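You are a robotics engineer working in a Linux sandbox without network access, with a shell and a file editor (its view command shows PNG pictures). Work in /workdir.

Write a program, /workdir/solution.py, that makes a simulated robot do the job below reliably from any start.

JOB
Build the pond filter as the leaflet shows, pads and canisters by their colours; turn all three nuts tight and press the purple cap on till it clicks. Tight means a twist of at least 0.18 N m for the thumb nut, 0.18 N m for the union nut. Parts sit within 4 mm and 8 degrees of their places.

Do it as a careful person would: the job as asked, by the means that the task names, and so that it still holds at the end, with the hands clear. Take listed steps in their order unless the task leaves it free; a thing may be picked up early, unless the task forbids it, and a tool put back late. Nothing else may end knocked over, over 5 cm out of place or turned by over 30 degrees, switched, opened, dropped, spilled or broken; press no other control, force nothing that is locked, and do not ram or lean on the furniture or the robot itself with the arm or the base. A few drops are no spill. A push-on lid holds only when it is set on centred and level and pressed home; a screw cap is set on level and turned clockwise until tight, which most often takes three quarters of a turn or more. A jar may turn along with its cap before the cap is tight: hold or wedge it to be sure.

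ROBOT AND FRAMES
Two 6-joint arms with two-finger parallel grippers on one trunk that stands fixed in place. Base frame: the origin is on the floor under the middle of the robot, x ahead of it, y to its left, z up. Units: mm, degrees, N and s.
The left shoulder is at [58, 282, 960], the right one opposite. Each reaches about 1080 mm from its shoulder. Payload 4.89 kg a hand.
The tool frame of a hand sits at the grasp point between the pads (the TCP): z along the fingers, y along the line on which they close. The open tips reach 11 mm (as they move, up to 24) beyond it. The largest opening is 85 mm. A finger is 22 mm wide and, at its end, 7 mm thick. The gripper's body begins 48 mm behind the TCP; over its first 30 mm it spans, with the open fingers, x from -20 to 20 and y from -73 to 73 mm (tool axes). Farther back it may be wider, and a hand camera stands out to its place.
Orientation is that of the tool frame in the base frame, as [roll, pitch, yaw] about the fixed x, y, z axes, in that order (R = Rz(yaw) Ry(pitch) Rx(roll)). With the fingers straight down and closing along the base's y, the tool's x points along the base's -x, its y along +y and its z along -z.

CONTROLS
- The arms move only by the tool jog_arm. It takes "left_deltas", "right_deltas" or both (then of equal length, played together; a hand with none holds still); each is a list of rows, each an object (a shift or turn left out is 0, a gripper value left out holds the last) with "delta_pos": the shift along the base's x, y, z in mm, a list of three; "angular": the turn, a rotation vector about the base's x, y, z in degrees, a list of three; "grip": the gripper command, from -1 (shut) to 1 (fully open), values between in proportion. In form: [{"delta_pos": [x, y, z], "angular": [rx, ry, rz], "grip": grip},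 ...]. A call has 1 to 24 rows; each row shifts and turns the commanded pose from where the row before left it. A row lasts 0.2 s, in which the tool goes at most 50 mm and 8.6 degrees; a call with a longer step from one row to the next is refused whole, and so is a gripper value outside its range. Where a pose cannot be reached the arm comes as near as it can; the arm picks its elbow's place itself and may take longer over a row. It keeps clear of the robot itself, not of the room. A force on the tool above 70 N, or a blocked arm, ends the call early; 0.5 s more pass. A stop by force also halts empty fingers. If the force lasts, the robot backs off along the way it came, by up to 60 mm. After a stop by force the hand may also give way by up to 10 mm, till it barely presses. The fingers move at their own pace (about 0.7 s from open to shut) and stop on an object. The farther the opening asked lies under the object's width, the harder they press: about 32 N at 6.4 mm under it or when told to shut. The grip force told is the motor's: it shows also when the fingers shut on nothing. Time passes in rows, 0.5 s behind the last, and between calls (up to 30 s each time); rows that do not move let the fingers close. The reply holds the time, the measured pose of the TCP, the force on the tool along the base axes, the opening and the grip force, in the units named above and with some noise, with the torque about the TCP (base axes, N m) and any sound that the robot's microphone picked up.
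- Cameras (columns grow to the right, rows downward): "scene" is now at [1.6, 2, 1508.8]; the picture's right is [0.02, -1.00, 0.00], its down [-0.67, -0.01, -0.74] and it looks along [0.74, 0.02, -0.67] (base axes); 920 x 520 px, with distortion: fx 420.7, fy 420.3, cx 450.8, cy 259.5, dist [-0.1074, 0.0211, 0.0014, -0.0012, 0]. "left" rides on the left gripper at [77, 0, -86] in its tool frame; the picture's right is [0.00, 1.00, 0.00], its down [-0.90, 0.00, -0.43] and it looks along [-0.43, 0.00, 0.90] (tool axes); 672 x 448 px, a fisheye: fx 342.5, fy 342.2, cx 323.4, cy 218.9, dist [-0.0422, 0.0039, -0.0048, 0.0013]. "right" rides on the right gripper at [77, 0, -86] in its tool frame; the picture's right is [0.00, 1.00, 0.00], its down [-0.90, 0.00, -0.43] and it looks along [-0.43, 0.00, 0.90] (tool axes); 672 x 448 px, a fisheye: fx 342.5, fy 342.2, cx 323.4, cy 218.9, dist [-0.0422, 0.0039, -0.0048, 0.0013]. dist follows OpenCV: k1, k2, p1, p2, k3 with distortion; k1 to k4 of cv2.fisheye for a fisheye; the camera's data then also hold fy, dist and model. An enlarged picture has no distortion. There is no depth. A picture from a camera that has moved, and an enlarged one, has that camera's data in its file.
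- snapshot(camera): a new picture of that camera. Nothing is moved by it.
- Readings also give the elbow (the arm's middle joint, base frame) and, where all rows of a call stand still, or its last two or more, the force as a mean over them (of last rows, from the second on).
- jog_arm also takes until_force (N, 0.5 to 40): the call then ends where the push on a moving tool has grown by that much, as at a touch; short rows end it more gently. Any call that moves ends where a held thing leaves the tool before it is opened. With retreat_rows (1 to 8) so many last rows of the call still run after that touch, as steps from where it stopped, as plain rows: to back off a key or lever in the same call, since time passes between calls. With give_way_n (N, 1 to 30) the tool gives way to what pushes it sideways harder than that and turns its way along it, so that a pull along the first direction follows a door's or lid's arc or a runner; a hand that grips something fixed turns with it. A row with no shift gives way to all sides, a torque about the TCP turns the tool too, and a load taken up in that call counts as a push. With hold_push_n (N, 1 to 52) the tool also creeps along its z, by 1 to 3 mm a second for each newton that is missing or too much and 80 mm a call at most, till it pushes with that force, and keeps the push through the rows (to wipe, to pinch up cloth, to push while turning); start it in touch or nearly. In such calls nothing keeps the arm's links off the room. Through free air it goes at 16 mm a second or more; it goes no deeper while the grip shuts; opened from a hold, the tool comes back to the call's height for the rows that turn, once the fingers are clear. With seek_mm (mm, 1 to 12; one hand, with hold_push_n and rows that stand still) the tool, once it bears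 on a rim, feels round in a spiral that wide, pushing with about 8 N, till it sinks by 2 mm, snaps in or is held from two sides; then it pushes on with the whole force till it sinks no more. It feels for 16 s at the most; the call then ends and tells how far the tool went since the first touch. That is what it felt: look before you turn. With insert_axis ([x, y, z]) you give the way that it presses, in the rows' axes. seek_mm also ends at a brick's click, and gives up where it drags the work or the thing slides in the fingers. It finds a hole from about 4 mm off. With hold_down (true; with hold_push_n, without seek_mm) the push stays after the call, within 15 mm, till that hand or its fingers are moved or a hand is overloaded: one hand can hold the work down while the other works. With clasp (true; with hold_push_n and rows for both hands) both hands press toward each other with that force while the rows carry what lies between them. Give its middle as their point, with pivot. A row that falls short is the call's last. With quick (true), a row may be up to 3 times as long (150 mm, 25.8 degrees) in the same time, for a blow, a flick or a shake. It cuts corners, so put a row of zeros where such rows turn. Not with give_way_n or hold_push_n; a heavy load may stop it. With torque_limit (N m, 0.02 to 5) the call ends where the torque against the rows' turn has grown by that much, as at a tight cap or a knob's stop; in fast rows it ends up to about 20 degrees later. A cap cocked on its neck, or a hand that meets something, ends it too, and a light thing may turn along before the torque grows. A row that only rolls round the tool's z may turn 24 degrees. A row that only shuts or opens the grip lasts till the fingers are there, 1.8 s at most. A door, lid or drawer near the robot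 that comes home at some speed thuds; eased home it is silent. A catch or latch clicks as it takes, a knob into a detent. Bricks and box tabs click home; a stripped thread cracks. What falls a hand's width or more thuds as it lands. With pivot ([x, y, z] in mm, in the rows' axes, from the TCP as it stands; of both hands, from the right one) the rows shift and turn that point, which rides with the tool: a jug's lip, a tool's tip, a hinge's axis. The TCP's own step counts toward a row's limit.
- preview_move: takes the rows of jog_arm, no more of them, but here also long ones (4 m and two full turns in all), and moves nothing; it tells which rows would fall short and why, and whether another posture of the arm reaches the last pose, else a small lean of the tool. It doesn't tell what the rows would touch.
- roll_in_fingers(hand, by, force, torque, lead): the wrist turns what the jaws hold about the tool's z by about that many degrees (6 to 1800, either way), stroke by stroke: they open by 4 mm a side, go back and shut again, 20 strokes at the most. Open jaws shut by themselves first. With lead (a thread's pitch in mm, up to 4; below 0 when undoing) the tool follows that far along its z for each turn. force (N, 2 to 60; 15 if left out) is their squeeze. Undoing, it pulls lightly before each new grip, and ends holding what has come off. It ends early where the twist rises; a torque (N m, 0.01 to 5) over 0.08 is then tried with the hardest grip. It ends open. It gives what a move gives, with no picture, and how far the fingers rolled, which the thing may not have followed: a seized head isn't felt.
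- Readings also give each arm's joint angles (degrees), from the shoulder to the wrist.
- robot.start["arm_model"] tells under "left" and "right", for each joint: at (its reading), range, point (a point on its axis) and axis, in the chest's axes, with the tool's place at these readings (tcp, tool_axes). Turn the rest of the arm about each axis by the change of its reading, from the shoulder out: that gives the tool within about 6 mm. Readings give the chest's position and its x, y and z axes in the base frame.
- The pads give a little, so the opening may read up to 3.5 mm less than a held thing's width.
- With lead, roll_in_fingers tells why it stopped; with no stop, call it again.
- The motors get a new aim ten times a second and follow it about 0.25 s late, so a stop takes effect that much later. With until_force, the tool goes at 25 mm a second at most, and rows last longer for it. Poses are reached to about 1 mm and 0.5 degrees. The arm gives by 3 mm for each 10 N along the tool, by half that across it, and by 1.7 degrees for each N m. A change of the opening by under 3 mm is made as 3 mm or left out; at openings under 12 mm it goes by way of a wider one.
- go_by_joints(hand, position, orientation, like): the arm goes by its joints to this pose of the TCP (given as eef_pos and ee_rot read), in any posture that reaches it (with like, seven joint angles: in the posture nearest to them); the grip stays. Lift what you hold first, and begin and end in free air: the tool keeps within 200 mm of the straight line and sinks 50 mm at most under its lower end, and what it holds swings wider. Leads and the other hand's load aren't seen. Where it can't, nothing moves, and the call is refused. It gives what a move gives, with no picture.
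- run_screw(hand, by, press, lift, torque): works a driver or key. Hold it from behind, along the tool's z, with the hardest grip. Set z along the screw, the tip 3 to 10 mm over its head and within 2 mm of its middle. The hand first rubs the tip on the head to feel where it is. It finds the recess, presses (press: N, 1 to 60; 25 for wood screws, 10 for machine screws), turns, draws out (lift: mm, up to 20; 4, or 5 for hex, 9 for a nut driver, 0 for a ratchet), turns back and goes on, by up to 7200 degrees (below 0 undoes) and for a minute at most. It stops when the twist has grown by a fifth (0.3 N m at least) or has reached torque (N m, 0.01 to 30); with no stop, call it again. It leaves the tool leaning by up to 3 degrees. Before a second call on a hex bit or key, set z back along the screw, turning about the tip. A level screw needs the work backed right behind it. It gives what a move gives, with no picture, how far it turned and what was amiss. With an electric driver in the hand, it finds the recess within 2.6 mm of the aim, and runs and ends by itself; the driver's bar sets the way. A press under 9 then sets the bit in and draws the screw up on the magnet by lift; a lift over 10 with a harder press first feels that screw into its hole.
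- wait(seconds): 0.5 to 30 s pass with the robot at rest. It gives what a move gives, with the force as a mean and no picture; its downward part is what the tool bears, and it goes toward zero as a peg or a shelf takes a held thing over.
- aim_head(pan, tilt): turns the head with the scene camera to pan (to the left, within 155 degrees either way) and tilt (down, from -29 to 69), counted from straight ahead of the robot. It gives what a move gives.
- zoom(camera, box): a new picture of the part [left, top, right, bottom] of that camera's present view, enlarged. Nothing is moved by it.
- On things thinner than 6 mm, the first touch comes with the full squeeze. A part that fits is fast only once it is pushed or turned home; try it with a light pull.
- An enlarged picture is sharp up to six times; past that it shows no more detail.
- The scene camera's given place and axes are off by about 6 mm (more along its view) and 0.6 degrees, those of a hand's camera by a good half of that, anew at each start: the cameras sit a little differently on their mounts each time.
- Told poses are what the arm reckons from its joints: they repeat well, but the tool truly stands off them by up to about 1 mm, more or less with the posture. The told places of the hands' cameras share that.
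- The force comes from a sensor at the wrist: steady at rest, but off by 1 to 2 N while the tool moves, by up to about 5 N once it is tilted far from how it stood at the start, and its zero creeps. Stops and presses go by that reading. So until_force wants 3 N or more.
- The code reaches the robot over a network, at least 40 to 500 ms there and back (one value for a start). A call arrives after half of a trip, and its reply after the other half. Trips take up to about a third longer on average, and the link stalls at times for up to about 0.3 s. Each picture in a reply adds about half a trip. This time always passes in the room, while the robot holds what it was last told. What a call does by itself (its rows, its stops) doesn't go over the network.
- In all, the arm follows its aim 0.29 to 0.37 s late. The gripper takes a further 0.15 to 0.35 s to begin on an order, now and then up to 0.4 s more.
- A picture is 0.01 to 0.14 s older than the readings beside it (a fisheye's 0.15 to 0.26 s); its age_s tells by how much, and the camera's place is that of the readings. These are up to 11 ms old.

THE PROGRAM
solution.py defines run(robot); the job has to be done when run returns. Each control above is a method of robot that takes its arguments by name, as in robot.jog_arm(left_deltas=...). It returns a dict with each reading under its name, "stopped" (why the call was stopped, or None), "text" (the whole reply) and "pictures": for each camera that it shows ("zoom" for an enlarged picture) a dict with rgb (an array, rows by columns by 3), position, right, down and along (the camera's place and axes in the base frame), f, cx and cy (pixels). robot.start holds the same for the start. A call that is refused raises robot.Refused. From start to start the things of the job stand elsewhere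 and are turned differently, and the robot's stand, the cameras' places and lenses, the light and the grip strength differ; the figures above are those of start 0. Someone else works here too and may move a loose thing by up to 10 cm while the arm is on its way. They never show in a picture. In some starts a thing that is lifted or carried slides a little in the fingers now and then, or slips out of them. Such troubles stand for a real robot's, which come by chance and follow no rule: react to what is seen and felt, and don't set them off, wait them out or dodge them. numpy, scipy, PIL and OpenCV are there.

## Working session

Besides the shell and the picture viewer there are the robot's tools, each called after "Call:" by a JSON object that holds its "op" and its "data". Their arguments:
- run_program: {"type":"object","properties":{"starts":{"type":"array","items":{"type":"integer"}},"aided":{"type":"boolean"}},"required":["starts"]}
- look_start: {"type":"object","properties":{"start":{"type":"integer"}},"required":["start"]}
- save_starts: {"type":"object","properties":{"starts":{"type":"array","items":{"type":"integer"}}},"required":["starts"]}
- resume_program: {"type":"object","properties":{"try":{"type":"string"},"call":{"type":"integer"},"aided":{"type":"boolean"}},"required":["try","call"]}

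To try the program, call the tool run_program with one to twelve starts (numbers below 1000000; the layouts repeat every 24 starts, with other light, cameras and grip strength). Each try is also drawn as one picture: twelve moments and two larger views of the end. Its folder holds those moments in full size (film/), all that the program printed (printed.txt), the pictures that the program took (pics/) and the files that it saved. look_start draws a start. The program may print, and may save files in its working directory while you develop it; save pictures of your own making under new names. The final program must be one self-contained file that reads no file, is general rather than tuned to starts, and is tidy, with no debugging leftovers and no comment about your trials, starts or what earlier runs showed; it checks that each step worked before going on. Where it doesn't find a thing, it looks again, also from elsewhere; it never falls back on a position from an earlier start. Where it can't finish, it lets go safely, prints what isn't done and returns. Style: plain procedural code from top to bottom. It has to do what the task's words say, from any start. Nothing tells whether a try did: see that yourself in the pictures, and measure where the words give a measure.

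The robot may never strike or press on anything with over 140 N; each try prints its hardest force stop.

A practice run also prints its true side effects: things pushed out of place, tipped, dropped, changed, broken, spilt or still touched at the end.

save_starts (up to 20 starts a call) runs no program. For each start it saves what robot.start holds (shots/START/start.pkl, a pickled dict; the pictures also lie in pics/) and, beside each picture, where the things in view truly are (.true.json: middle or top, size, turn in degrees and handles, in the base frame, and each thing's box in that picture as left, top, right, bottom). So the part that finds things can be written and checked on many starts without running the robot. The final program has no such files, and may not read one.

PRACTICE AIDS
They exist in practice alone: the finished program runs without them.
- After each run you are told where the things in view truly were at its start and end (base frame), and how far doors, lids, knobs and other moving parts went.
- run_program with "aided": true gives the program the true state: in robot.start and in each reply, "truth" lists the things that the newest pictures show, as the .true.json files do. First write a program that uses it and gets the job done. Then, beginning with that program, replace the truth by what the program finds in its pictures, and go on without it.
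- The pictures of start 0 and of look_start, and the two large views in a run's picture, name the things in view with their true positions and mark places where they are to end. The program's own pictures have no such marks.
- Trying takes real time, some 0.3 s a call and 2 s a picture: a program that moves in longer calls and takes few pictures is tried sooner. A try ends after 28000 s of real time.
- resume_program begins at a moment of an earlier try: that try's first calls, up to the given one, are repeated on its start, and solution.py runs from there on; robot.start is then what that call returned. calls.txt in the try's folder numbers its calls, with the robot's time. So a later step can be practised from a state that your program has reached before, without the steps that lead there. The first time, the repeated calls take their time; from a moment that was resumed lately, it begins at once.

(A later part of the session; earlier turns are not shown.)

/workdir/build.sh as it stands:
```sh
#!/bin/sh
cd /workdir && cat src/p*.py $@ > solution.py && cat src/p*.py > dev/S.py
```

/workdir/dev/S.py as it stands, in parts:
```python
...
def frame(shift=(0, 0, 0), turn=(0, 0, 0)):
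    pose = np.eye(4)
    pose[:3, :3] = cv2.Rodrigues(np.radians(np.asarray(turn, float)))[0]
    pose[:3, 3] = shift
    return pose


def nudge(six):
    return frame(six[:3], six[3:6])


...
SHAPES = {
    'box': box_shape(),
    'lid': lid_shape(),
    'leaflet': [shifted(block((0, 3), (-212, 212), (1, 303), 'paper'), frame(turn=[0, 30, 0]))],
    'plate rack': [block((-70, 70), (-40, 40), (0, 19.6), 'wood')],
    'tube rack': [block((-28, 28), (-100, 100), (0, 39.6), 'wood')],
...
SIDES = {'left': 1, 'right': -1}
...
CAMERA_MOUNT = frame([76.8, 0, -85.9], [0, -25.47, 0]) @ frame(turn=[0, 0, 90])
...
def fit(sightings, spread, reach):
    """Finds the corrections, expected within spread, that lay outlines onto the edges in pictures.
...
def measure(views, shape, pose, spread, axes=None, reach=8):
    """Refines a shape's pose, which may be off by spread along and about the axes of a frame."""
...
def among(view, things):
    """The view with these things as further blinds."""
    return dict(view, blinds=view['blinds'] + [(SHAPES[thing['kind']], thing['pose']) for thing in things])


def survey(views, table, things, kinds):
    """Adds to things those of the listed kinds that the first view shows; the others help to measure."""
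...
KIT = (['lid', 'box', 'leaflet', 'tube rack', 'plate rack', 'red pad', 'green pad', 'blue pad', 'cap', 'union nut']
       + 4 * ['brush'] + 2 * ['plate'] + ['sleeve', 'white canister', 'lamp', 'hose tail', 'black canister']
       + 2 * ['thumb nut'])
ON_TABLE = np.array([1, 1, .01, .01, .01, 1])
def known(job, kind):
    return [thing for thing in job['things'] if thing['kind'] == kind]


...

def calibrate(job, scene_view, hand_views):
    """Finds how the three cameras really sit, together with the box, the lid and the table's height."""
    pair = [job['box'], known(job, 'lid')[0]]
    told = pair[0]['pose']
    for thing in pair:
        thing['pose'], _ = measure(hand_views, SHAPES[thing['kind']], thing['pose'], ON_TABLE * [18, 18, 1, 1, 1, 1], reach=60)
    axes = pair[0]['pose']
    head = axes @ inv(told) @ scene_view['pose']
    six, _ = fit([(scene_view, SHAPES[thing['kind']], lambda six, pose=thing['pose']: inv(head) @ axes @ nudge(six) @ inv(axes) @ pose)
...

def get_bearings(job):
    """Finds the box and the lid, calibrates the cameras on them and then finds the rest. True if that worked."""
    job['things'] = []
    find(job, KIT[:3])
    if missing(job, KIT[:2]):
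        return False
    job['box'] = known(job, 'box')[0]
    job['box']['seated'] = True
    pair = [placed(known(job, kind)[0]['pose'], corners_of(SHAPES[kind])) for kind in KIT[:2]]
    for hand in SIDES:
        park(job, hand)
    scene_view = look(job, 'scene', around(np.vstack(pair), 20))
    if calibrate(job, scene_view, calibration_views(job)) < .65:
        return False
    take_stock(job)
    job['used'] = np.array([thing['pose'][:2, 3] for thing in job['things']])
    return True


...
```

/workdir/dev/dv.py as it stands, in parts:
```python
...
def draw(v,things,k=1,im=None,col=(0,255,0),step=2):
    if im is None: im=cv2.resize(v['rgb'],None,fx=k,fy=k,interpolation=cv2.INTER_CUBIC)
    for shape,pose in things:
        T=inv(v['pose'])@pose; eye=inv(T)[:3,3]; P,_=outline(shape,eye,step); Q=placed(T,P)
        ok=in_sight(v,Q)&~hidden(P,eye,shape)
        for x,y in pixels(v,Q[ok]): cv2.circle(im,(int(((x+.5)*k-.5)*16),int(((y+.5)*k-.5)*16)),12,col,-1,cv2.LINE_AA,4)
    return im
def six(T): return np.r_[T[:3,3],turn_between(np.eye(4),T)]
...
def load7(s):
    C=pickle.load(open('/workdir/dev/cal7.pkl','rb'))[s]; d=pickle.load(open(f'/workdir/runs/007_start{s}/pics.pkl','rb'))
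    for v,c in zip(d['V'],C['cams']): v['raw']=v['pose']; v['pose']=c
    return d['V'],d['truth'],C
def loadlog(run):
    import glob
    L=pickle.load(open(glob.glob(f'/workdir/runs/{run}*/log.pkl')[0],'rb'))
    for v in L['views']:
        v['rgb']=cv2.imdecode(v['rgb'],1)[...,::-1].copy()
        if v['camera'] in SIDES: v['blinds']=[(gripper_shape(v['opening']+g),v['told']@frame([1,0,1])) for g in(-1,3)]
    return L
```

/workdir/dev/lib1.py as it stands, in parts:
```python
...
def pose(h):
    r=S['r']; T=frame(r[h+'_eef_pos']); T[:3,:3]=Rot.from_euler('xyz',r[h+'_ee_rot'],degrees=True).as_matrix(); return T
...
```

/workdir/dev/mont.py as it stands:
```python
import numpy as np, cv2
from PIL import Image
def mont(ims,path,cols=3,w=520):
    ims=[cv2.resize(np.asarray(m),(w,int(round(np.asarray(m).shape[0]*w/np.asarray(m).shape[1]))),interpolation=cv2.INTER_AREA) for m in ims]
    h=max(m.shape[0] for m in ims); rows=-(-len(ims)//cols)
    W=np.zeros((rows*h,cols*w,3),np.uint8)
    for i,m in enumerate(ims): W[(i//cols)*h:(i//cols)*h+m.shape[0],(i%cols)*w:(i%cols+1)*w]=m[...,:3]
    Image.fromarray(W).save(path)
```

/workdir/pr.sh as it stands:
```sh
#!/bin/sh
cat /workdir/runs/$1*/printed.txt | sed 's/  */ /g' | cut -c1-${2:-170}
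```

```bash
cd /workdir; ./pr.sh 021_start1 150 | head -60; echo; ./pr.sh 021_start3 150 | grep -v '^ m\|take True\|lower True' 
```

```text
 SURVEY scene 0 3 missing [] 8s lying []
 m 4 box [-11.8 -7.5 0. 0. -0. -0.8] 0.41 
 m 4 lid [-8.3 -2.4 0. 0. -0. -1. ] 0.45 TRUE[-1.1 -1.9 -0. ] y-92 t0
calibrated 0.714 [889.6 101.1 740.7 0. -0. 0.3] [ 0.1 -1. -5.7 -0.2 0.1 0. ] [-2.7 -2.1 -3.2 -0. 0.4 -0.5]
 SURVEY scene 12 22 missing [] 13s lying ['thumb nut', 'thumb nut']
 leaflet -104
== bearings True call 30
 plan plate [954. 519. 747.] ('4.1', ('left', 0, -10), True, [889.0, 142.0, 747.0]) 0.2s
 plan plate [939. 473. 747.] ('3.8', ('left', 0, -5), True, [889.0, 142.0, 747.0]) 0.2s
 m 16 plate [-0.3 1.1 0. 2. -2.2 0.8] 0.49 TRUE[ 6.1 -2.4 -0.7] y-106 t3
 m 16 plate [-0.3 1.2 0. 2. -2.2 0.8] 0.49 TRUE[ 6.1 -2.4 -0.7] y-106 t3
 SURVEY scene 17 22 missing [] 14s lying ['thumb nut', 'thumb nut']
 take False plate ('left', 0, -5) 85.2 0.1 call 36
 plan plate [954. 519. 747.] ('4.1', ('left', 0, -10), True, [889.0, 142.0, 747.0]) 0.2s
 plan plate [939. 473. 747.] ('3.8', ('left', 0, -5), True, [889.0, 142.0, 747.0]) 0.2s
 m 20 plate [ 1. 2.1 0. 3.4 -2.2 -0.7] 0.50 TRUE[ 4.8 -3.3 -0.7] y-106 t3
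 m 20 plate [ 1.2 2.1 0. 3.4 -2.3 -0.7] 0.50 TRUE[ 4.7 -3.3 -0.7] y-106 t3
 SURVEY scene 21 22 missing [] 15s lying ['thumb nut', 'thumb nut']
 take False plate ('left', 0, -5) 85.2 0.1 call 42
 plan plate [954. 519. 747.] ('4.1', ('left', 0, -10), True, [889.0, 142.0, 747.0]) 0.2s
 plan plate [939. 473. 747.] ('3.8', ('left', 0, -5), True, [889.0, 142.0, 747.0]) 0.2s
 m 24 plate [ 0.5 2.3 0. 3.5 -2.7 -1.1] 0.51 TRUE[ 5.2 -3.5 -0.7] y-106 t3
 m 24 plate [ 0.7 2.1 0. 3.6 -2.3 -1. ] 0.53 TRUE[ 5. -3.3 -0.7] y-106 t3
 take True plate ('left', 0, -5) 9.9 20.7 call 48
 m 25 plate [-0.6 0.2 -0.2 0.4 -0.7 -0.2] 0.75 TRUE[ 5.4 -0.1 -1.1] y-90 t2
 m 25 plate [-4.6 0.3 -1.8 0.5 2.4 -0.1] 0.88 TRUE[ 3.4 -0.2 -3.1] y-90 t2
 lower False [ 1.2 0.1 60.1] [0.2, 0.3, -1.1] True 9.9 call 52
 m 26 plate [ 0.1 0.1 0.1 -0.2 -0.5 0.1] 0.75 TRUE[ 5.6 -0.3 -2.9] y-90 t2
 m 26 plate [-0.3 0.1 -0.3 -0.2 -3.3 0.1] 0.85 TRUE[ 3.6 -0.4 -3.6] y-90 t2
 lower False [-2. -0.2 58.2] [-3.7, 0.3, 0.7] True 9.9 call 56
 m 27 plate [ 0. 0. -0. 0.1 0.1 -0. ] 0.85 TRUE[ 2.8 0.2 -3.8] y-90 t3
 m 27 plate [ 0.5 -0. -0.9 -0. 0.4 0. ] 0.82 TRUE[ 3.6 0.2 -4.6] y-90 t3
 lower False [ 0.3 0.1 60.1] [0.2, 0.6, -0.9] True 9.9 call 60
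 m 28 plate [-0.3 0. -0.1 -0.1 0.1 0. ] 0.79 TRUE[ 3.8 -0.6 -2.7] y-89 t5
 m 28 plate [ 0. -0. -0. -0.2 -2.7 0. ] 0.86 TRUE[ 2.6 -0.7 -2.9] y-89 t5
 lower False [ 1.2 -0. 57.6] [-0.3, 0.8, -0.8] True 9.9 call 64
 m 29 plate [-0.2 -0. -0.1 -0.2 -0.1 -0.1] 0.71 TRUE[ 5.2 -1.1 -2.6] y-90 t6
 m 29 plate [ 0.5 0. -0.5 -0.2 -4.8 -0.1] 0.82 TRUE[ 3.5 -1.1 -3.5] y-90 t6
 lower False [ 0.4 0.2 60.5] [0.1, 1.0, -0.6] True 9.9 call 68
 m 30 plate [-0. -0. 0. -0.1 -1.2 -0. ] 0.78 TRUE[ 4. -0.8 -2.8] y-90 t9
 m 30 plate [-0.4 0. 0.5 -0. -2.4 -0. ] 0.82 TRUE[ 3.1 -0.8 -2.5] y-90 t9
 lower False [ 1. 0.7 59.2] [0.0, 0.9, -0.3] True 9.9 call 72
 put False 9.9 call 72
 SURVEY scene 31 22 missing [] 13s lying ['thumb nut', 'thumb nut']
 plan plate [958. 526. 747.] ('4.1', ('left', 0, -10), True, [889.0, 142.0, 747.0]) 0.2s
 plan plate [950. 478. 747.] ('4.1', ('left', 0, -5), True, [889.0, 142.0, 747.0]) 0.2s
 m 34 plate [-2.8 -4.4 -0. 1.4 0.7 -8.8] 0.54 TRUE[ 7.8 -6.8 6.3] y-107 t12
 m 34 plate [-2.8 -4.5 -0. 1.4 0.7 -8.8] 0.53 TRUE[ 7.8 -6.7 6.3] y-107 t12
 take False plate ('left', 0, -5) 85.2 0.1 call 82
 plan plate [958. 526. 747.] ('4.1', ('left', 0, -10), True, [889.0, 142.0, 747.0]) 0.2s
 plan plate [947. 475. 747.] ('4.1', ('left', 0, -5), True, [889.0, 142.0, 747.0]) 0.2s
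 m 35 plate [-2.3 1.1 -0. 2.4 0. -0.8] 0.46 TRUE[10.1 -7.9 6.3] y-107 t12
 m 35 plate [-2.4 -0.2 0. 1.6 0.6 -0.9] 0.56 TRUE[10.3 -7.1 6.3] y-107 t12
 take False plate ('left', 0, -5) 85.2 0.0 call 84
 plan plate [958. 526. 747.] ('4.1', ('left', 0, -10), True, [889.0, 142.0, 747.0]) 0.2s
 plan plate [945. 474. 747.] ('3.8', ('left', 0, -5), True, [889.0, 142.0, 747.0]) 0.2s
 m 36 plate [-2.3 -2.8 0. -0.1 1.3 -3.7] 0.45 TRUE[12.6 -4.2 6.3] y-107 t12
 m 36 plate [-1.9 -3.1 0. -0. 1. -3.7] 0.46 TRUE[12.2 -4.1 6.3] y-107 t12
 SURVEY scene 37 22 missing [] 15s lying ['thumb nut', 'thumb nut']
 take False plate ('left', 0, -5) 85.2 0.1 call 90

 SURVEY scene 0 3 missing [] 8s lying []
calibrated 0.868 [940. 50.2 739.1 -0. 0. 0.1] [-0.8 0.3 -0.7 -0.2 -0.2 0.1] [ 1.5 0.6 -1.9 -0.1 0.5 -0.2]
 SURVEY scene 12 22 missing [] 14s lying ['thumb nut', 'thumb nut']
 leaflet -83
== bearings True call 30
 plan plate [821. 510. 745.] ('5.1', ('left', 0, -15), True, [940.0, 91.0, 745.0]) 0.2s
 plan plate [831. 463. 745.] ('5.1', ('left', 0, -15), True, [940.0, 91.0, 745.0]) 0.2s
 inspect True plate [-0. 0.2 0.4] 0.2 TRUE[ 1. -0.2 0.9] y-90 t0
== plate (0, 41, 6) True call 43 t=130
 plan plate [821. 510. 745.] ('7.5', ('left', 0, -25), True, [940.0, -9.0, 745.0]) 0.1s
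 inspect True plate [-0.1 -0.9 0.2] 0.9 TRUE[ 0.9 -1.2 0.9] y-90 t0
== plate (0, -59, 6) True call 56 t=162
 plan blue pad [842. 301. 739.] ('23.8', ('left', 0, -20), True, [940.0, 70.0, 759.0]) 0.1s
 inspect True blue pad [-0.1 0.3 0.2] 0.4 TRUE[ 1. -0.2 0.9] y-90 t0
== blue pad (0, 20, 6) True call 69 t=190
 plan green pad [1020. 262. 739.] ('14.9', ('left', 0, -25), True, [940.0, 41.0, 759.0]) 0.1s
 inspect True green pad [-0.7 0.6 0.2] 0.2 TRUE[-0. -0.2 0.9] y-90 t0
== green pad (0, -9, 6) True call 82 t=219
 plan red pad [888. 387. 739.] ('24.9', ('left', 0, -25), True, [940.0, 12.0, 759.0]) 0.1s
 inspect True red pad [-0.6 -0.2 0.1] 0.2 TRUE[-0.1 -0.2 0.9] y-90 t0
== red pad (0, -38, 6) True call 95 t=249
 plan brush [728. 323. 739.] ('13.0', ('left', 0, -30), True, [970.0, 115.0, 745.0]) 0.5s
 plan brush [843. 252. 739.] ('13.0', ('left', 0, -30), True, [970.0, 115.0, 745.0]) 0.5s
 plan brush [1043. 487. 739.] ('13.0', ('left', 0, -30), True, [970.0, 115.0, 745.0]) 0.3s
 plan brush [749. 247. 739.] ('13.0', ('left', 0, -30), True, [970.0, 115.0, 745.0]) 0.5s
 inspect True brush [ 0.3 -0.2 0.2] 0.3 TRUE[ 0.1 -0.3 0.9] y31 t0
== brush (30, 65, 6) True call 108 t=280
 plan brush [728. 323. 739.] ('8.8', ('left', 0, -20), True, [970.0, 151.0, 745.0]) 0.6s
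 plan brush [1043. 487. 739.] ('10.2', ('left', 0, -25), True, [970.0, 151.0, 745.0]) 0.3s
 plan brush [749. 247. 739.] ('8.8', ('left', 0, -20), True, [970.0, 151.0, 745.0]) 0.6s
 inspect True brush [0.1 0.7 0.1] 0.4 TRUE[ 0.1 -0.3 0.9] y85 t0
== brush (30, 101, 6) True call 121 t=312
 plan brush [728. 323. 739.] ('5.8', ('left', 0, -15), True, [910.0, 115.0, 745.0]) 0.7s
 plan brush [1043. 487. 739.] ('8.1', ('left', 0, -25), True, [910.0, 115.0, 745.0]) 0.4s
 inspect True brush [-0.1 -0.4 -0.1] 0.4 TRUE[ 0.1 -1.2 0.9] y160 t0
== brush (-30, 65, 6) True call 134 t=343
 plan brush [1043. 487. 739.] ('8.2', ('left', 0, -25), True, [910.0, 151.0, 745.0]) 0.4s
 inspect True brush [ 0.6 -0.2 0.5] 0.1 TRUE[ 1.1 -1.2 0.9] y-162 t0
== brush (-30, 101, 6) True call 147 t=373
 plan black canister [ 711. -277. 739.] ('8.8', ('right', 0, -25), True, [978.0, -42.0, 745.0]) 0.5s
 inspect True black canister [-0. -0.2 -0.1] 0.1 TRUE[-0.1 -1.3 0.9] y167 t0
== black canister (38, -92, 6) True call 161 t=408
 plan white canister [ 736. -190. 739.] ('5.7', ('right', 0, -10), True, [902.0, -42.0, 745.0]) 0.6s
 inspect True white canister [0.4 0.4 0.3] 0.1 TRUE[ 0.9 -0.2 0.9] y-129 t0
== white canister (-38, -92, 6) True call 174 t=438
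 plan lid [749. 46. 739.] ('11.6', ('left', 2, -20), True, [940.0, 50.0, 805.0]) 0.2s
 inspect True lid [-0.5 -0.4 0.4] 0.2 TRUE[-0. -1.2 1.5] y-90 t0
== lid (0, 0, 65.4) True call 188 t=472
 plan thumb nut [ 707. -466. 751.] ('33.2', ('right', 0, -95), False, [696.0, -119.0, 751.0]) 3.0s
 plan thumb nut [1006. -198. 751.] ('17.1', ('right', 0, 50), True, [940.0, -91.0, 816.0]) 0.2s
 inspect True thumb nut [ 0.1 0.3 -0.4] 0.5 TRUE[-0.2 -0.3 0.4] y-89 t0
 TWIST 0.43 right 18 lean 30
 inspect True thumb nut [-0.2 -0.1 -0.3] 0.2 TRUE[-0.2 -1.3 0.4] y-100 t0
== thumb nut (0, -141, 71) True call 246 t=672
 plan thumb nut [ 707. -466. 751.] ('33.2', ('right', 0, -95), False, [696.0, -119.0, 751.0]) 3.2s
 plan thumb nut [ 696. -120. 750.] ('13.2', ('left', 0, -45), True, [940.0, 191.0, 816.0]) 0.3s
 inspect True thumb nut [ 0.1 -0.3 -0.3] 0.3 TRUE[ 0.2 -282.2 -5.6] y-100 t0
 TWIST 0.36 left 20 lean 15
 inspect True thumb nut [-0. -0.5 -0.7] 0.5 TRUE[ 0.2 -283.2 0.4] y-100 t0
== thumb nut (0, 141, 71) True call 312 t=887
 plan hose tail [ 840. -318. 768.] ('11.8', ('right', 0, -35), True, [940.0, 133.0, 839.0]) 0.5s
 inspect True hose tail [-0.3 -0.1 0.4] 0.1 TRUE[ 0.2 -0.9 0.6] y-89 t0
== hose tail (0, 83, 34.1) True call 326 t=921
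 plan union nut [ 877. -417. 739.] ('30.7', ('right', 0, -50), True, [940.0, 133.0, 845.0]) 0.5s
 lower False [-0.2 0.6 7.1] [1.3, -0.6, -0.2] True 34.9 call 338
 lower False [-0.7 -0.2 9.8] [0.0, -0.7, -0.8] True 34.9 call 342
 lower False [-0.1 -0.1 34.1] [1.8, -0.7, 0.5] True 34.9 call 346
 lower False [-0.2 -0.2 8.7] [1.6, -0.9, 0.2] True 34.9 call 350
 lower False [ 0.4 -0.3 34.1] [2.2, -0.4, 0.5] True 34.9 call 354
 lower False [-0.6 0.2 34.2] [1.5, -0.8, -0.4] True 34.9 call 358
 put False 34.9 call 358
 SURVEY scene 72 7 missing [] 6s lying []
 plan union nut [ 877. -416. 739.] ('30.7', ('right', 0, -50), True, [940.0, 133.0, 845.0]) 0.5s
 inspect True union nut [-0.1 0.1 0.1] 0.1 
 TWIST 0.53 left 16 lean 15
 inspect True union nut [-0.4 -0.3 -0.6] 0.2 
== union nut (0, 83, 36.3) True call 406 t=1147
 plan sleeve [ 794. -459. 739.] ('14.9', ('right', 0, -25), True, [939.0, -42.0, 758.0]) 0.5s
 inspect True sleeve [ 0. -0.1 -0.1] 0.1 TRUE[-0.3 -0.8 0.6] y-74 t0
== sleeve (0, -92, -48.6) True call 420 t=1184
 plan lamp [ 838. -250. 745.] ('14.9', ('right', 0, -25), True, [939.0, -42.0, 775.0]) 0.5s
 inspect True lamp [ 0.1 -0. 0. ] 0.1 TRUE[0.7 0.2 0.3] y-60 t0
== lamp (0, -92, -29.8) True call 433 t=1214
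 plan cap [ 966. -317. 739.] ('9.1', ('right', 0, -20), True, [939.0, -42.0, 839.0]) 0.4s
 inspect True cap [ 0.3 0. -0.7] 0.4 
 ~ 450 snap
 inspect True cap [ 0. -0.1 -1.1] 0.1 
== cap (0, -92, 32.6) True call 454 t=1260
The pond filter is built.
 
```

```bash
cd /workdir && cat dev/g5.py; cat > dev/h1.py <<'E'
from dv import *
import S
def cal(run,show=False):
    L=loadlog(run); V=L['views']; i=[k for k,v in enumerate(V) if v['camera']!='scene'][0]; j=[k for k,v in enumerate(V) if v['camera']=='scene' and k>i][0]
    th=[dict(t) for t in V[i]['things']]; job=dict(things=th,table=740); job['box']=known(job,'box')[0]
    t=time.time(); share=calibrate(job,V[i-1],V[i:j])
    print(run,'%.3f'%share,six(job['box']['pose']),six(known(job,'lid')[0]['pose']),*[six(inv(CAMERA_MOUNT)@job['mount'][h]) for h in SIDES],'%.0fs'%(time.time()-t))
    if show:
        mont([draw(dict(v,pose=v['told']@job['mount'][v['camera']]),[(SHAPES[t['kind']],t['pose']) for t in th[:2]],step=4) for v in V[i:j]],'/workdir/pics/a.png',4,480)
    return job,V,i,j
if __name__=='__main__':
    for r in sys.argv[1:]: cal(r,True)
E
OPENBLAS_NUM_THREADS=1 python dev/h1.py 021_start3 021_start1
```

```text
from dv import *
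for s in STARTS:
    V,tr,C=load7(s); t0=time.time()
    for v in V: v['pose']=v['raw']
    job=dict(things=[],table=740.)
    survey(V[:3],740.,job['things'],KIT[:3]); job['box']=known(job,'box')[0]
    print(s,[(round(float(t['merit']),2),round(float(t['share']),2)) for t in job['things']],(job['box']['pose']-C['box'])[:2,3],'%.1fs'%(time.time()-t0),end=' ')
    sh=calibrate(job,V[3],V[4:])
    print('%.3f'%sh,job['box']['pose'][:3,3],'%.2f'%heading(job['box']['pose']),round(heading(known(job,'lid')[0]['pose'])),'%.1fs'%(time.time()-t0))
021_start3 0.868 [940.01  50.25 739.13  -0.     0.     0.08] [748.6   46.27 739.13   0.     0.    -2.37] [-0.77  0.28 -0.67 -0.17 -0.21  0.06] [ 1.46  0.61 -1.88 -0.08  0.48 -0.22] 3s
021_start1 0.738 [889.58 101.01 740.8    0.    -0.     0.32] [714.99  63.68 740.8    0.    -0.    -2.09] [-0.16 -1.23 -6.16 -0.27  0.19 -0.02] [-2.85 -1.78 -3.25  0.04  0.43 -0.48] 3s
```

View /workdir/pics/a.png

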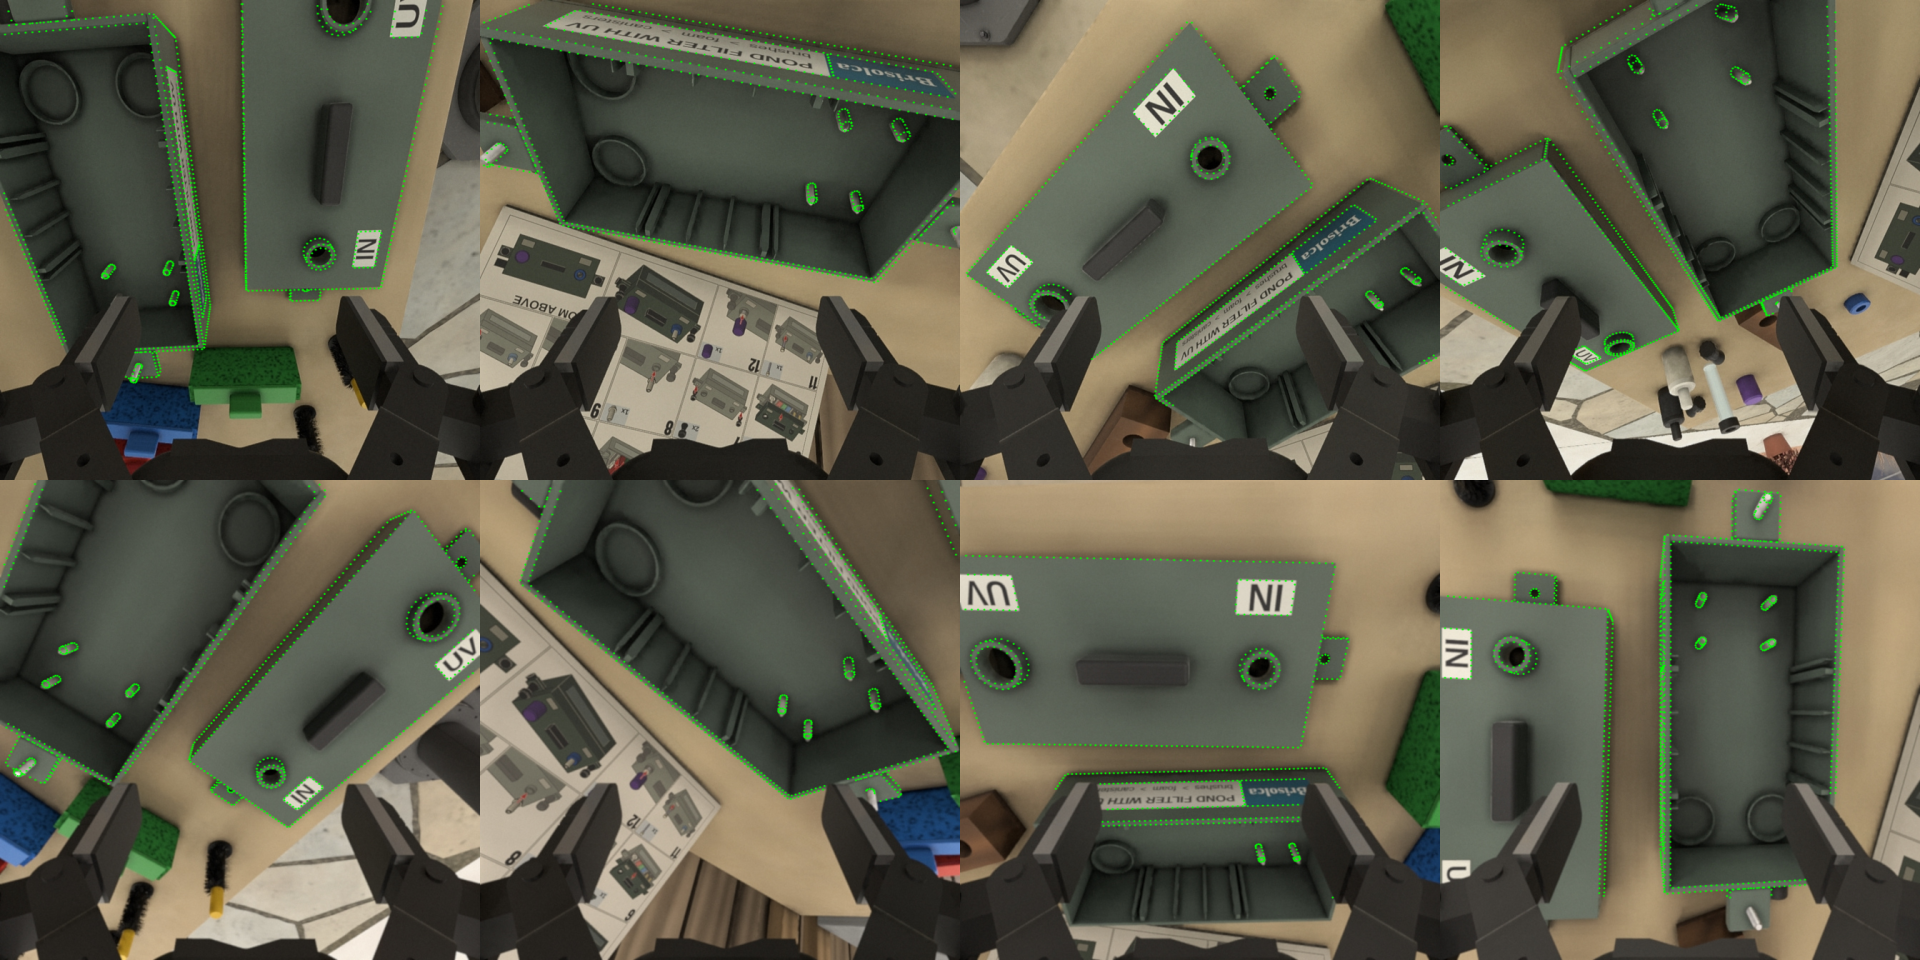

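```bash
cd /workdir && python - <<'E'
p='src/p7_setup.py'; s=open(p).read()
a=s.index('def calibrate('); b=s.index('def get_bearings')
s=s[:a]+'''def sightings_of(views, pair, mount, place):
    """The sightings of two things, given how a guess sets each camera's mount and each thing's pose."""
    def seen(view, index):
        return lambda guess: inv(view.get('told', np.eye(4)) @ mount(view['camera'], guess)) @ place(index, guess)

    return [(among(view, [pair[1 - index]]), SHAPES[pair[index]['kind']], seen(view, index))
            for view in views for index in (0, 1)]


def align_camera(job, camera, views, pair):
    """Searches widely for one camera's mount, taking the things' poses as given."""
    views = [view for view in views if view['camera'] == camera]
    focus, spread = (frame([0, 0, 250]), [2, 2, 4, .5, .5, .5]) if camera in SIDES else (frame([0, 0, 1100]), [8, 8, 10, .7, .7, .7])

    def mount(_, six):
        return job['mount'][camera] @ focus @ nudge(six) @ inv(focus)

    six, _ = fit(sightings_of(views, pair, mount, lambda index, _: pair[index]['pose']), spread, 4 + 2 * spread[2])
    job['mount'][camera] = mount(camera, six)


def align_all(job, views, pair):
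    """Refines the mounts, the things' poses and the table's height together. Gives the share that fits."""
    def mount(camera, guess):
        return job['mount'][camera] @ nudge(guess[6 * ['left', 'right', 'scene'].index(camera):])

    def place(index, guess):
        x, y, turn = guess[18 + 3 * index:21 + 3 * index]
        return pair[index]['pose'] @ frame([x, y, guess[24]], [0, 0, turn])

    best, share = fit(sightings_of(views, pair, mount, place),
                      2 * [2.5, 2.5, 4, .4, .4, .4] + [8, 8, 8, .7, .7, .7] + 2 * [3, 3, 1] + [2], 8)
    job['mount'] = {camera: mount(camera, best) for camera in job['mount']}
    pair[0]['pose'], pair[1]['pose'] = place(0, best), place(1, best)
    job['table'] += best[24]
    return share


def calibrate(job, scene_view, hand_views):
    """Finds how the three cameras really sit, from their views of the box and the lid. Gives the share that fits."""
    pair, views = [job['box'], known(job, 'lid')[0]], [scene_view] + hand_views
    told = job['box']['pose']
    for thing in pair:
        thing['pose'], _ = measure(hand_views, SHAPES[thing['kind']], thing['pose'], ON_TABLE * [18, 18, 1, 1, 1, 1], reach=60)
    job['mount']['scene'] = job['box']['pose'] @ inv(told) @ job['mount']['scene']
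    shares = []
    for _ in range(3):
        for camera in job['mount']:
            align_camera(job, camera, views, pair)
        scene_view['pose'] = job['mount']['scene']
        shares.append(align_all(job, views, pair))
    print(np.round(shares,3))
    return shares[-1]


'''+s[b:]
open(p,'w').write(s)
E
./build.sh dev/log.py; cat > dev/h1.py <<'E'
from dv import *
import S
def data(run):
    if len(run)<3:
        V,tr,C=load7(int(run))
        for v in V: v['pose']=v['raw']
        th=[]; survey(V[:3],740.,th,KIT[:2]); return V[3],V[4:],th
    L=loadlog(run); V=L['views']; i=[k for k,v in enumerate(V) if v['camera']!='scene'][0]; j=[k for k,v in enumerate(V) if v['camera']=='scene' and k>i][0]
    return V[i-1],V[i:j],V[i]['things']
def cal(run,show=False,n=1):
    sv,hv,th0=data(run); rng=np.random.default_rng(1)
    for k in range(n):
        th=[dict(t) for t in th0]; job=dict(things=th,table=740,mount=dict(left=CAMERA_MOUNT,right=CAMERA_MOUNT,scene=sv['pose'])); job['box']=known(job,'box')[0]
        if k: job['mount'].update({h:M[h]@nudge(rng.normal(size=6)*[2.5,2.5,5,.4,.4,.4]) for h in SIDES})
        t=time.time(); share=calibrate(job,dict(sv),hv)
        if not k: M=job['mount']
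        print(run,'%.3f'%share,six(job['box']['pose'])[[0,1,2,5]],*[six(inv(CAMERA_MOUNT)@job['mount'][h]) for h in SIDES],'%.0fs'%(time.time()-t),flush=True)
    if show:
        mont([draw(dict(v,pose=v['told']@job['mount'][v['camera']]),[(SHAPES[t['kind']],t['pose']) for t in th[:2]],step=4) for v in hv],'/workdir/pics/a.png',4,480)
    return job
if __name__=='__main__':
    for r in sys.argv[2:]: cal(r,True,int(sys.argv[1]))
E
export OPENBLAS_NUM_THREADS=1; (python dev/h1.py 3 021_start1 021_start3 0 1 2 3 4 > /tmp/a.txt &  python dev/h1.py 3 5 6 7 9 10 15 16 > /tmp/b.txt; wait); cat /tmp/a.txt /tmp/b.txt | paste - - | sed 's/  */ /g'
```

```text
[0.77 0.76 0.76]	021_start1 0.765 [889.95 99.8 740.58 0.06] [-0.33 0.16 -6.67 0.02 0.16 0.16] [-1.74 0.08 -2.17 0.37 0.27 -0.17] 10s
[0.77 0.76 0.77]	021_start1 0.766 [889.95 99.81 740.6 0.06] [-0.33 0.18 -6.68 0.02 0.16 0.16] [-1.75 0.07 -2.19 0.37 0.27 -0.18] 10s
[0.76 0.76 0.76]	021_start1 0.764 [889.95 99.81 740.59 0.06] [-0.35 0.17 -6.67 0.02 0.16 0.16] [-1.73 -0.01 -2.17 0.36 0.26 -0.18] 9s
[0.87 0.87 0.87]	021_start3 0.868 [940.01 50.25 739.13 0.08] [-0.76 0.28 -0.67 -0.17 -0.21 0.06] [ 1.44 0.6 -1.88 -0.08 0.49 -0.22] 10s
[0.87 0.87 0.87]	021_start3 0.868 [940.01 50.25 739.13 0.09] [-0.78 0.27 -0.67 -0.17 -0.21 0.06] [ 1.44 0.6 -1.88 -0.08 0.49 -0.22] 10s
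[0.87 0.87 0.87]	021_start3 0.869 [940.01 50.25 739.13 0.08] [-0.77 0.27 -0.67 -0.17 -0.21 0.06] [ 1.44 0.6 -1.88 -0.08 0.49 -0.22] 9s
[0.87 0.87 0.87]	0 0.872 [890.2 -0.12 739.42 0.01] [ 1.61 -3.06 -2.08 -0.25 -0.07 -0.07] [-0.08 2.51 2.96 -0.45 -0.11 0.11] 10s
[0.87 0.87 0.87]	0 0.873 [890.2 -0.12 739.41 0.01] [ 1.61 -3.06 -2.07 -0.25 -0.07 -0.07] [-0.09 2.51 2.97 -0.44 -0.11 0.1 ] 9s
[0.87 0.87 0.87]	0 0.872 [890.2 -0.11 739.42 0.01] [ 1.6 -3.06 -2.08 -0.25 -0.07 -0.07] [-0.08 2.52 2.96 -0.44 -0.11 0.1 ] 9s
[0.66 0.78 0.78]	1 0.779 [890.18 99.71 739.34 -0.18] [ 0.47 -0.95 -5.44 -0.06 -0.05 0.27] [-1.83 -3.06 -1.59 -0.14 0.09 0.01] 10s
[0.79 0.78 0.78]	1 0.779 [890.17 99.72 739.38 -0.18] [ 0.47 -0.9 -5.48 -0.06 -0.05 0.26] [-1.84 -3.06 -1.61 -0.14 0.09 0. ] 10s
[0.79 0.78 0.78]	1 0.779 [890.18 99.71 739.37 -0.18] [ 0.47 -0.92 -5.46 -0.06 -0.05 0.27] [-1.82 -3.05 -1.6 -0.14 0.09 0.01] 9s
[0.88 0.88 0.88]	2 0.883 [890.03 49.46 738.73 -0.01] [-2.53 -0.76 5.9 -0.12 0.07 -0.02] [-3.68 2.5 2.33 0.58 -0.01 -0.32] 10s
[0.64 0.88 0.88]	2 0.883 [890.03 49.46 738.74 -0.01] [-2.53 -0.74 5.89 -0.12 0.07 -0.02] [-3.69 2.5 2.32 0.58 -0.01 -0.33] 10s
[0.88 0.88 0.88]	2 0.883 [890.03 49.47 738.73 -0.01] [-2.53 -0.74 5.9 -0.12 0.07 -0.02] [-3.69 2.51 2.32 0.58 -0.01 -0.32] 10s
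[0.85 0.85 0.85]	3 0.854 [940.05 50.29 739.53 0.08] [-0.72 0.14 -0.87 -0.29 -0.18 0.06] [ 1.04 0.85 -2.38 -0.05 0.52 -0.19] 9s
[0.85 0.85 0.85]	3 0.854 [940.05 50.29 739.53 0.08] [-0.7 0.15 -0.87 -0.29 -0.18 0.06] [ 1.03 0.85 -2.38 -0.05 0.52 -0.19] 9s
[0.85 0.85 0.85]	3 0.853 [940.05 50.29 739.51 0.08] [-0.73 0.13 -0.86 -0.3 -0.18 0.06] [ 1.05 0.85 -2.37 -0.05 0.52 -0.19] 9s
[0.85 0.85 0.85]	4 0.852 [939.9 100.42 740.26 0.03] [ 2.55 1.42 -4.97 0.12 -0.21 0.17] [ 0.11 1.21 -0.26 -0.06 0.13 -0.02] 10s
[0.85 0.85 0.85]	4 0.853 [939.9 100.42 740.27 0.03] [ 2.55 1.43 -4.97 0.12 -0.2 0.16] [ 0.11 1.21 -0.27 -0.06 0.13 -0.02] 10s
[0.85 0.85 0.85]	4 0.853 [939.91 100.42 740.27 0.03] [ 2.55 1.44 -4.97 0.12 -0.21 0.17] [ 0.11 1.22 -0.27 -0.06 0.13 -0.02] 10s
[0.89 0.89 0.89]	5 0.892 [890.05 -0.06 739.72 0.01] [-0.34 -1.38 5.53 0.02 -0.07 0.29] [ 0.58 1.58 3.03 0.03 -0.14 -0.09] 10s
[0.89 0.89 0.89]	5 0.892 [890.05 -0.06 739.72 0.01] [-0.33 -1.38 5.53 0.02 -0.07 0.29] [ 0.57 1.58 3.02 0.03 -0.14 -0.09] 10s
[0.89 0.89 0.89]	5 0.891 [890.05 -0.06 739.72 0.01] [-0.34 -1.38 5.54 0.02 -0.07 0.29] [ 0.57 1.58 3.03 0.03 -0.14 -0.09] 10s
[0.8 0.8 0.8]	6 0.798 [889.22 48.68 741.05 -0.14] [ 0.45 1.42 0.63 0.31 -0.02 -0.4 ] [ 2.99 0.21 3.43 -0.27 -0.31 0.05] 10s
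[0.8 0.8 0.8]	6 0.799 [889.22 48.68 741.05 -0.14] [ 0.45 1.42 0.63 0.31 -0.02 -0.4 ] [ 3.02 0.24 3.43 -0.26 -0.31 0.05] 9s
[0.8 0.8 0.8]	6 0.798 [889.22 48.68 741.06 -0.13] [ 0.43 1.42 0.63 0.31 -0.01 -0.4 ] [ 3.01 0.23 3.42 -0.26 -0.31 0.05] 10s
[0.89 0.89 0.89]	7 0.887 [890.26 -0.21 739.3 0.05] [ 1.98 -1.18 -2.12 -0.01 0.02 -0.09] [-0.23 0.44 -1.1 0.22 0.37 0.05] 9s
[0.89 0.89 0.89]	7 0.887 [890.26 -0.21 739.31 0.05] [ 1.97 -1.18 -2.12 -0.01 0.02 -0.09] [-0.23 0.43 -1.11 0.22 0.37 0.05] 10s
[0.89 0.89 0.89]	7 0.886 [890.26 -0.21 739.31 0.06] [ 1.98 -1.18 -2.12 -0.01 0.02 -0.09] [-0.23 0.45 -1.11 0.22 0.37 0.05] 10s
[0.88 0.88 0.88]	9 0.878 [890.02 99.9 739.46 -0.02] [ 3.85 -1.88 2.21 -0.33 0.43 0.13] [ 0.89 0.38 0.8 0.1 -0.18 0.16] 9s
[0.88 0.88 0.88]	9 0.878 [890.02 99.9 739.47 -0.02] [ 3.85 -1.88 2.2 -0.33 0.43 0.12] [ 0.88 0.38 0.8 0.1 -0.18 0.16] 9s
[0.88 0.88 0.88]	9 0.878 [890.02 99.9 739.47 -0.02] [ 3.85 -1.87 2.2 -0.33 0.43 0.12] [ 0.88 0.39 0.79 0.1 -0.18 0.16] 10s
[0.88 0.88 0.88]	10 0.884 [889.82 149.75 739.68 -0.01] [-0.26 0.82 1.85 0.08 -0.07 -0.24] [ 0.22 0.75 -0.35 -0.01 -0.05 0.04] 10s
[0.88 0.88 0.88]	10 0.883 [889.82 149.75 739.68 -0.01] [-0.25 0.83 1.85 0.08 -0.07 -0.23] [ 0.23 0.75 -0.35 -0.01 -0.05 0.04] 10s
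[0.88 0.88 0.88]	10 0.884 [889.82 149.74 739.67 -0. ] [-0.26 0.82 1.85 0.08 -0.07 -0.24] [ 0.23 0.74 -0.35 -0.02 -0.05 0.04] 9s
[0.89 0.89 0.89]	15 0.893 [890.3 -0.56 738.99 -0.11] [ 2.54 -1.71 -6.61 -0.08 -0.29 0.31] [-0.44 0.08 -2.21 -0.06 -0.25 0.32] 9s
[0.89 0.89 0.89]	15 0.894 [890.3 -0.56 738.99 -0.11] [ 2.55 -1.71 -6.61 -0.07 -0.29 0.31] [-0.45 0.08 -2.21 -0.06 -0.25 0.32] 9s
[0.89 0.89 0.89]	15 0.895 [890.3 -0.56 738.99 -0.11] [ 2.54 -1.71 -6.61 -0.07 -0.29 0.31] [-0.45 0.08 -2.21 -0.06 -0.25 0.32] 10s
[0.74 0.74 0.75]	16 0.746 [891.95 101.42 735.75 0.24] [-0.24 -0.61 4.6 0.24 -0.33 -0.18] [ 4.75 -2.44 3.2 0.04 0.09 -0.27] 11s
[0.74 0.74 0.75]	16 0.746 [891.94 101.41 735.75 0.23] [-0.24 -0.62 4.6 0.24 -0.33 -0.18] [ 4.76 -2.44 3.19 0.04 0.09 -0.27] 10s
[0.74 0.74 0.75]	16 0.746 [891.96 101.42 735.72 0.24] [-0.23 -0.62 4.63 0.24 -0.33 -0.19] [ 4.75 -2.45 3.22 0.04 0.09 -0.28] 10s
```

```bash
cd /workdir && cat > dev/h2.py <<'E'
from h1 import *
for run in sys.argv[1:]:
    job=cal(run); sv,hv,_=data(run); pair=[job['box'],known(job,'lid')[0]]
    for v in [sv]+hv:
        c=v['camera']; F=frame([0,0,250])
        mount=lambda _,s: job['mount'][c]@F@nudge(s)@inv(F)
        S0=sightings_of([v],pair,mount,lambda i,_:pair[i]['pose'])
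        _,s0=fit(S0,[.001]*6,2); g,s1=fit(S0,[2,2,4,.5,.5,.5],10)
        print('  ',c,'%.2f %.2f'%(s0,s1),g, v['f'],v['centre'])
E
export OPENBLAS_NUM_THREADS=1; python dev/h2.py 021_start1 021_start3 6 16 | sed 's/  */ /g'
```

```text
[0.77 0.76 0.76]
021_start1 0.765 [889.95 99.8 740.58 0.06] [-0.33 0.16 -6.67 0.02 0.16 0.16] [-1.74 0.08 -2.17 0.37 0.27 -0.17] 9s
 scene 0.94 0.94 [-0.02 -0.01 -0. -0. 0. -0. ] 1803.7 [414.3 245.6]
 left 0.80 0.82 [ 0.27 0.34 -0.23 0.08 -0.11 -0.06] 414.5 [333.3 347.3]
 left 0.87 0.87 [ 0.13 0.29 -0.09 -0.15 -0.07 -0.04] 414.5 [333.3 347.3]
 left 0.89 0.91 [ 0.04 -0.25 -0.02 0. -0.06 -0.05] 414.5 [333.3 347.3]
 left 0.85 0.86 [-0.14 -0.07 -0.07 -0.03 0.08 0.03] 414.5 [333.3 347.3]
 right 0.41 0.77 [-0.27 -1.71 -1.73 -0.66 -0.08 -0.07] 414.5 [333.3 347.3]
 right 0.57 0.81 [-2.11 -1.25 -1.2 -0.63 0.05 -0.11] 414.5 [333.3 347.3]
 right 0.62 0.84 [-1.62 -0.05 -0.53 -0.15 0.03 0. ] 414.5 [333.3 347.3]
 right 0.76 0.85 [ 0.23 0.79 -0.87 -0.27 0.05 -0.04] 414.5 [333.3 347.3]
[0.87 0.87 0.87]
021_start3 0.868 [940.01 50.25 739.13 0.08] [-0.76 0.28 -0.67 -0.17 -0.21 0.06] [ 1.44 0.6 -1.88 -0.08 0.49 -0.22] 9s
 scene 0.95 0.95 [-0. 0.01 0. 0. 0. -0. ] 1869.9 [502.9 261.2]
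 left 0.84 0.84 [ 0.25 0.24 0.28 0.1 -0.08 -0.03] 414.5 [333.3 347.3]
 left 0.90 0.91 [-0.03 -0.01 -0.18 -0. -0.1 -0.02] 414.5 [333.3 347.3]
 left 0.86 0.88 [-0.28 0.24 0.21 0.11 -0.02 0.01] 414.5 [333.3 347.3]
 left 0.75 0.79 [-0.31 0.09 -0.19 0.15 0.04 0.02] 414.5 [333.3 347.3]
 right 0.85 0.85 [-0.08 -0.1 -0.04 -0.14 0.06 -0. ] 414.5 [333.3 347.3]
 right 0.86 0.87 [-0.1 0.12 0.09 -0.1 -0.03 -0. ] 414.5 [333.3 347.3]
 right 0.87 0.86 [-0.14 -0.06 -0.01 -0.01 -0.04 0.02] 414.5 [333.3 347.3]
 right 0.89 0.86 [ 0.25 0.04 -0.12 -0.01 -0.08 -0.03] 414.5 [333.3 347.3]
[0.8 0.8 0.8]
6 0.798 [889.22 48.68 741.05 -0.14] [ 0.45 1.42 0.63 0.31 -0.02 -0.4 ] [ 2.99 0.21 3.43 -0.27 -0.31 0.05] 9s
 scene 0.96 0.96 [-0. 0. 0. 0. 0. 0.] 1721.1 [517.7 236.3]
 left 0.92 0.92 [ 0.02 0.11 0.07 -0.01 -0.03 -0.05] 413.8 [339.1 344.3]
 left 0.93 0.93 [-0.2 0.01 -0.08 0.03 -0.04 0.01] 413.0 [335.6 343.3]
 left 0.90 0.89 [-0.1 0.06 -0.1 -0.11 0.04 0.02] 414.5 [331.2 346.4]
 left 0.85 0.87 [ 0.11 -0.27 0.18 -0.08 0.01 0. ] 413.8 [328.7 349.1]
 right 0.36 0.81 [ 1.92 1.43 0.73 -0.03 0.09 0.06] 409.6 [336.8 350.1]
 right 0.78 0.85 [ 0.58 0.49 -0.07 -0.06 0.02 -0.04] 418.0 [335.6 345.4]
 right 0.90 0.91 [0.05 0. 0.23 0.05 0.09 0. ] 416.6 [332.2 345.4]
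 right 0.61 0.85 [-0.43 1.74 0.74 0.01 0.04 0.01] 411.7 [331.1 347.2]
[0.74 0.74 0.75]
16 0.746 [891.95 101.42 735.75 0.24] [-0.24 -0.61 4.6 0.24 -0.33 -0.18] [ 4.75 -2.44 3.2 0.04 0.09 -0.27] 10s
 scene 0.93 0.92 [-0.02 -0.05 -0.01 -0. 0. -0. ] 1630.4 [341.3 282. ]
 left 0.43 0.87 [-2.52 0.15 0.19 0.07 0.14 -0.01] 411.3 [334.4 351. ]
 left 0.86 0.87 [-0. -0.01 0.01 -0.05 0.14 -0.04] 413.8 [339.1 346.2]
 left 0.81 0.91 [-0.42 0.69 0.41 -0.06 0.1 -0.06] 418.5 [336.8 340.5]
 left 0.71 0.88 [-0.55 -0.88 -0.28 -0.17 0.12 0. ] 419.9 [327.6 344.5]
 right 0.62 0.89 [-3.19 -2.03 -1.31 0.11 0.12 0.06] 417.2 [332.2 340.5]
 right 0.79 0.86 [-0.56 -0.66 -0.03 0.02 0.09 0.05] 409.6 [324.3 349.3]
 right 0.91 0.91 [-0.12 -0.11 -0.23 0.05 0.08 -0.03] 409.1 [331.1 351.1]
 right 0.68 0.91 [ 0.56 -3.07 -1.75 0.05 0.13 -0.01] 411.2 [336.8 350.1]
```

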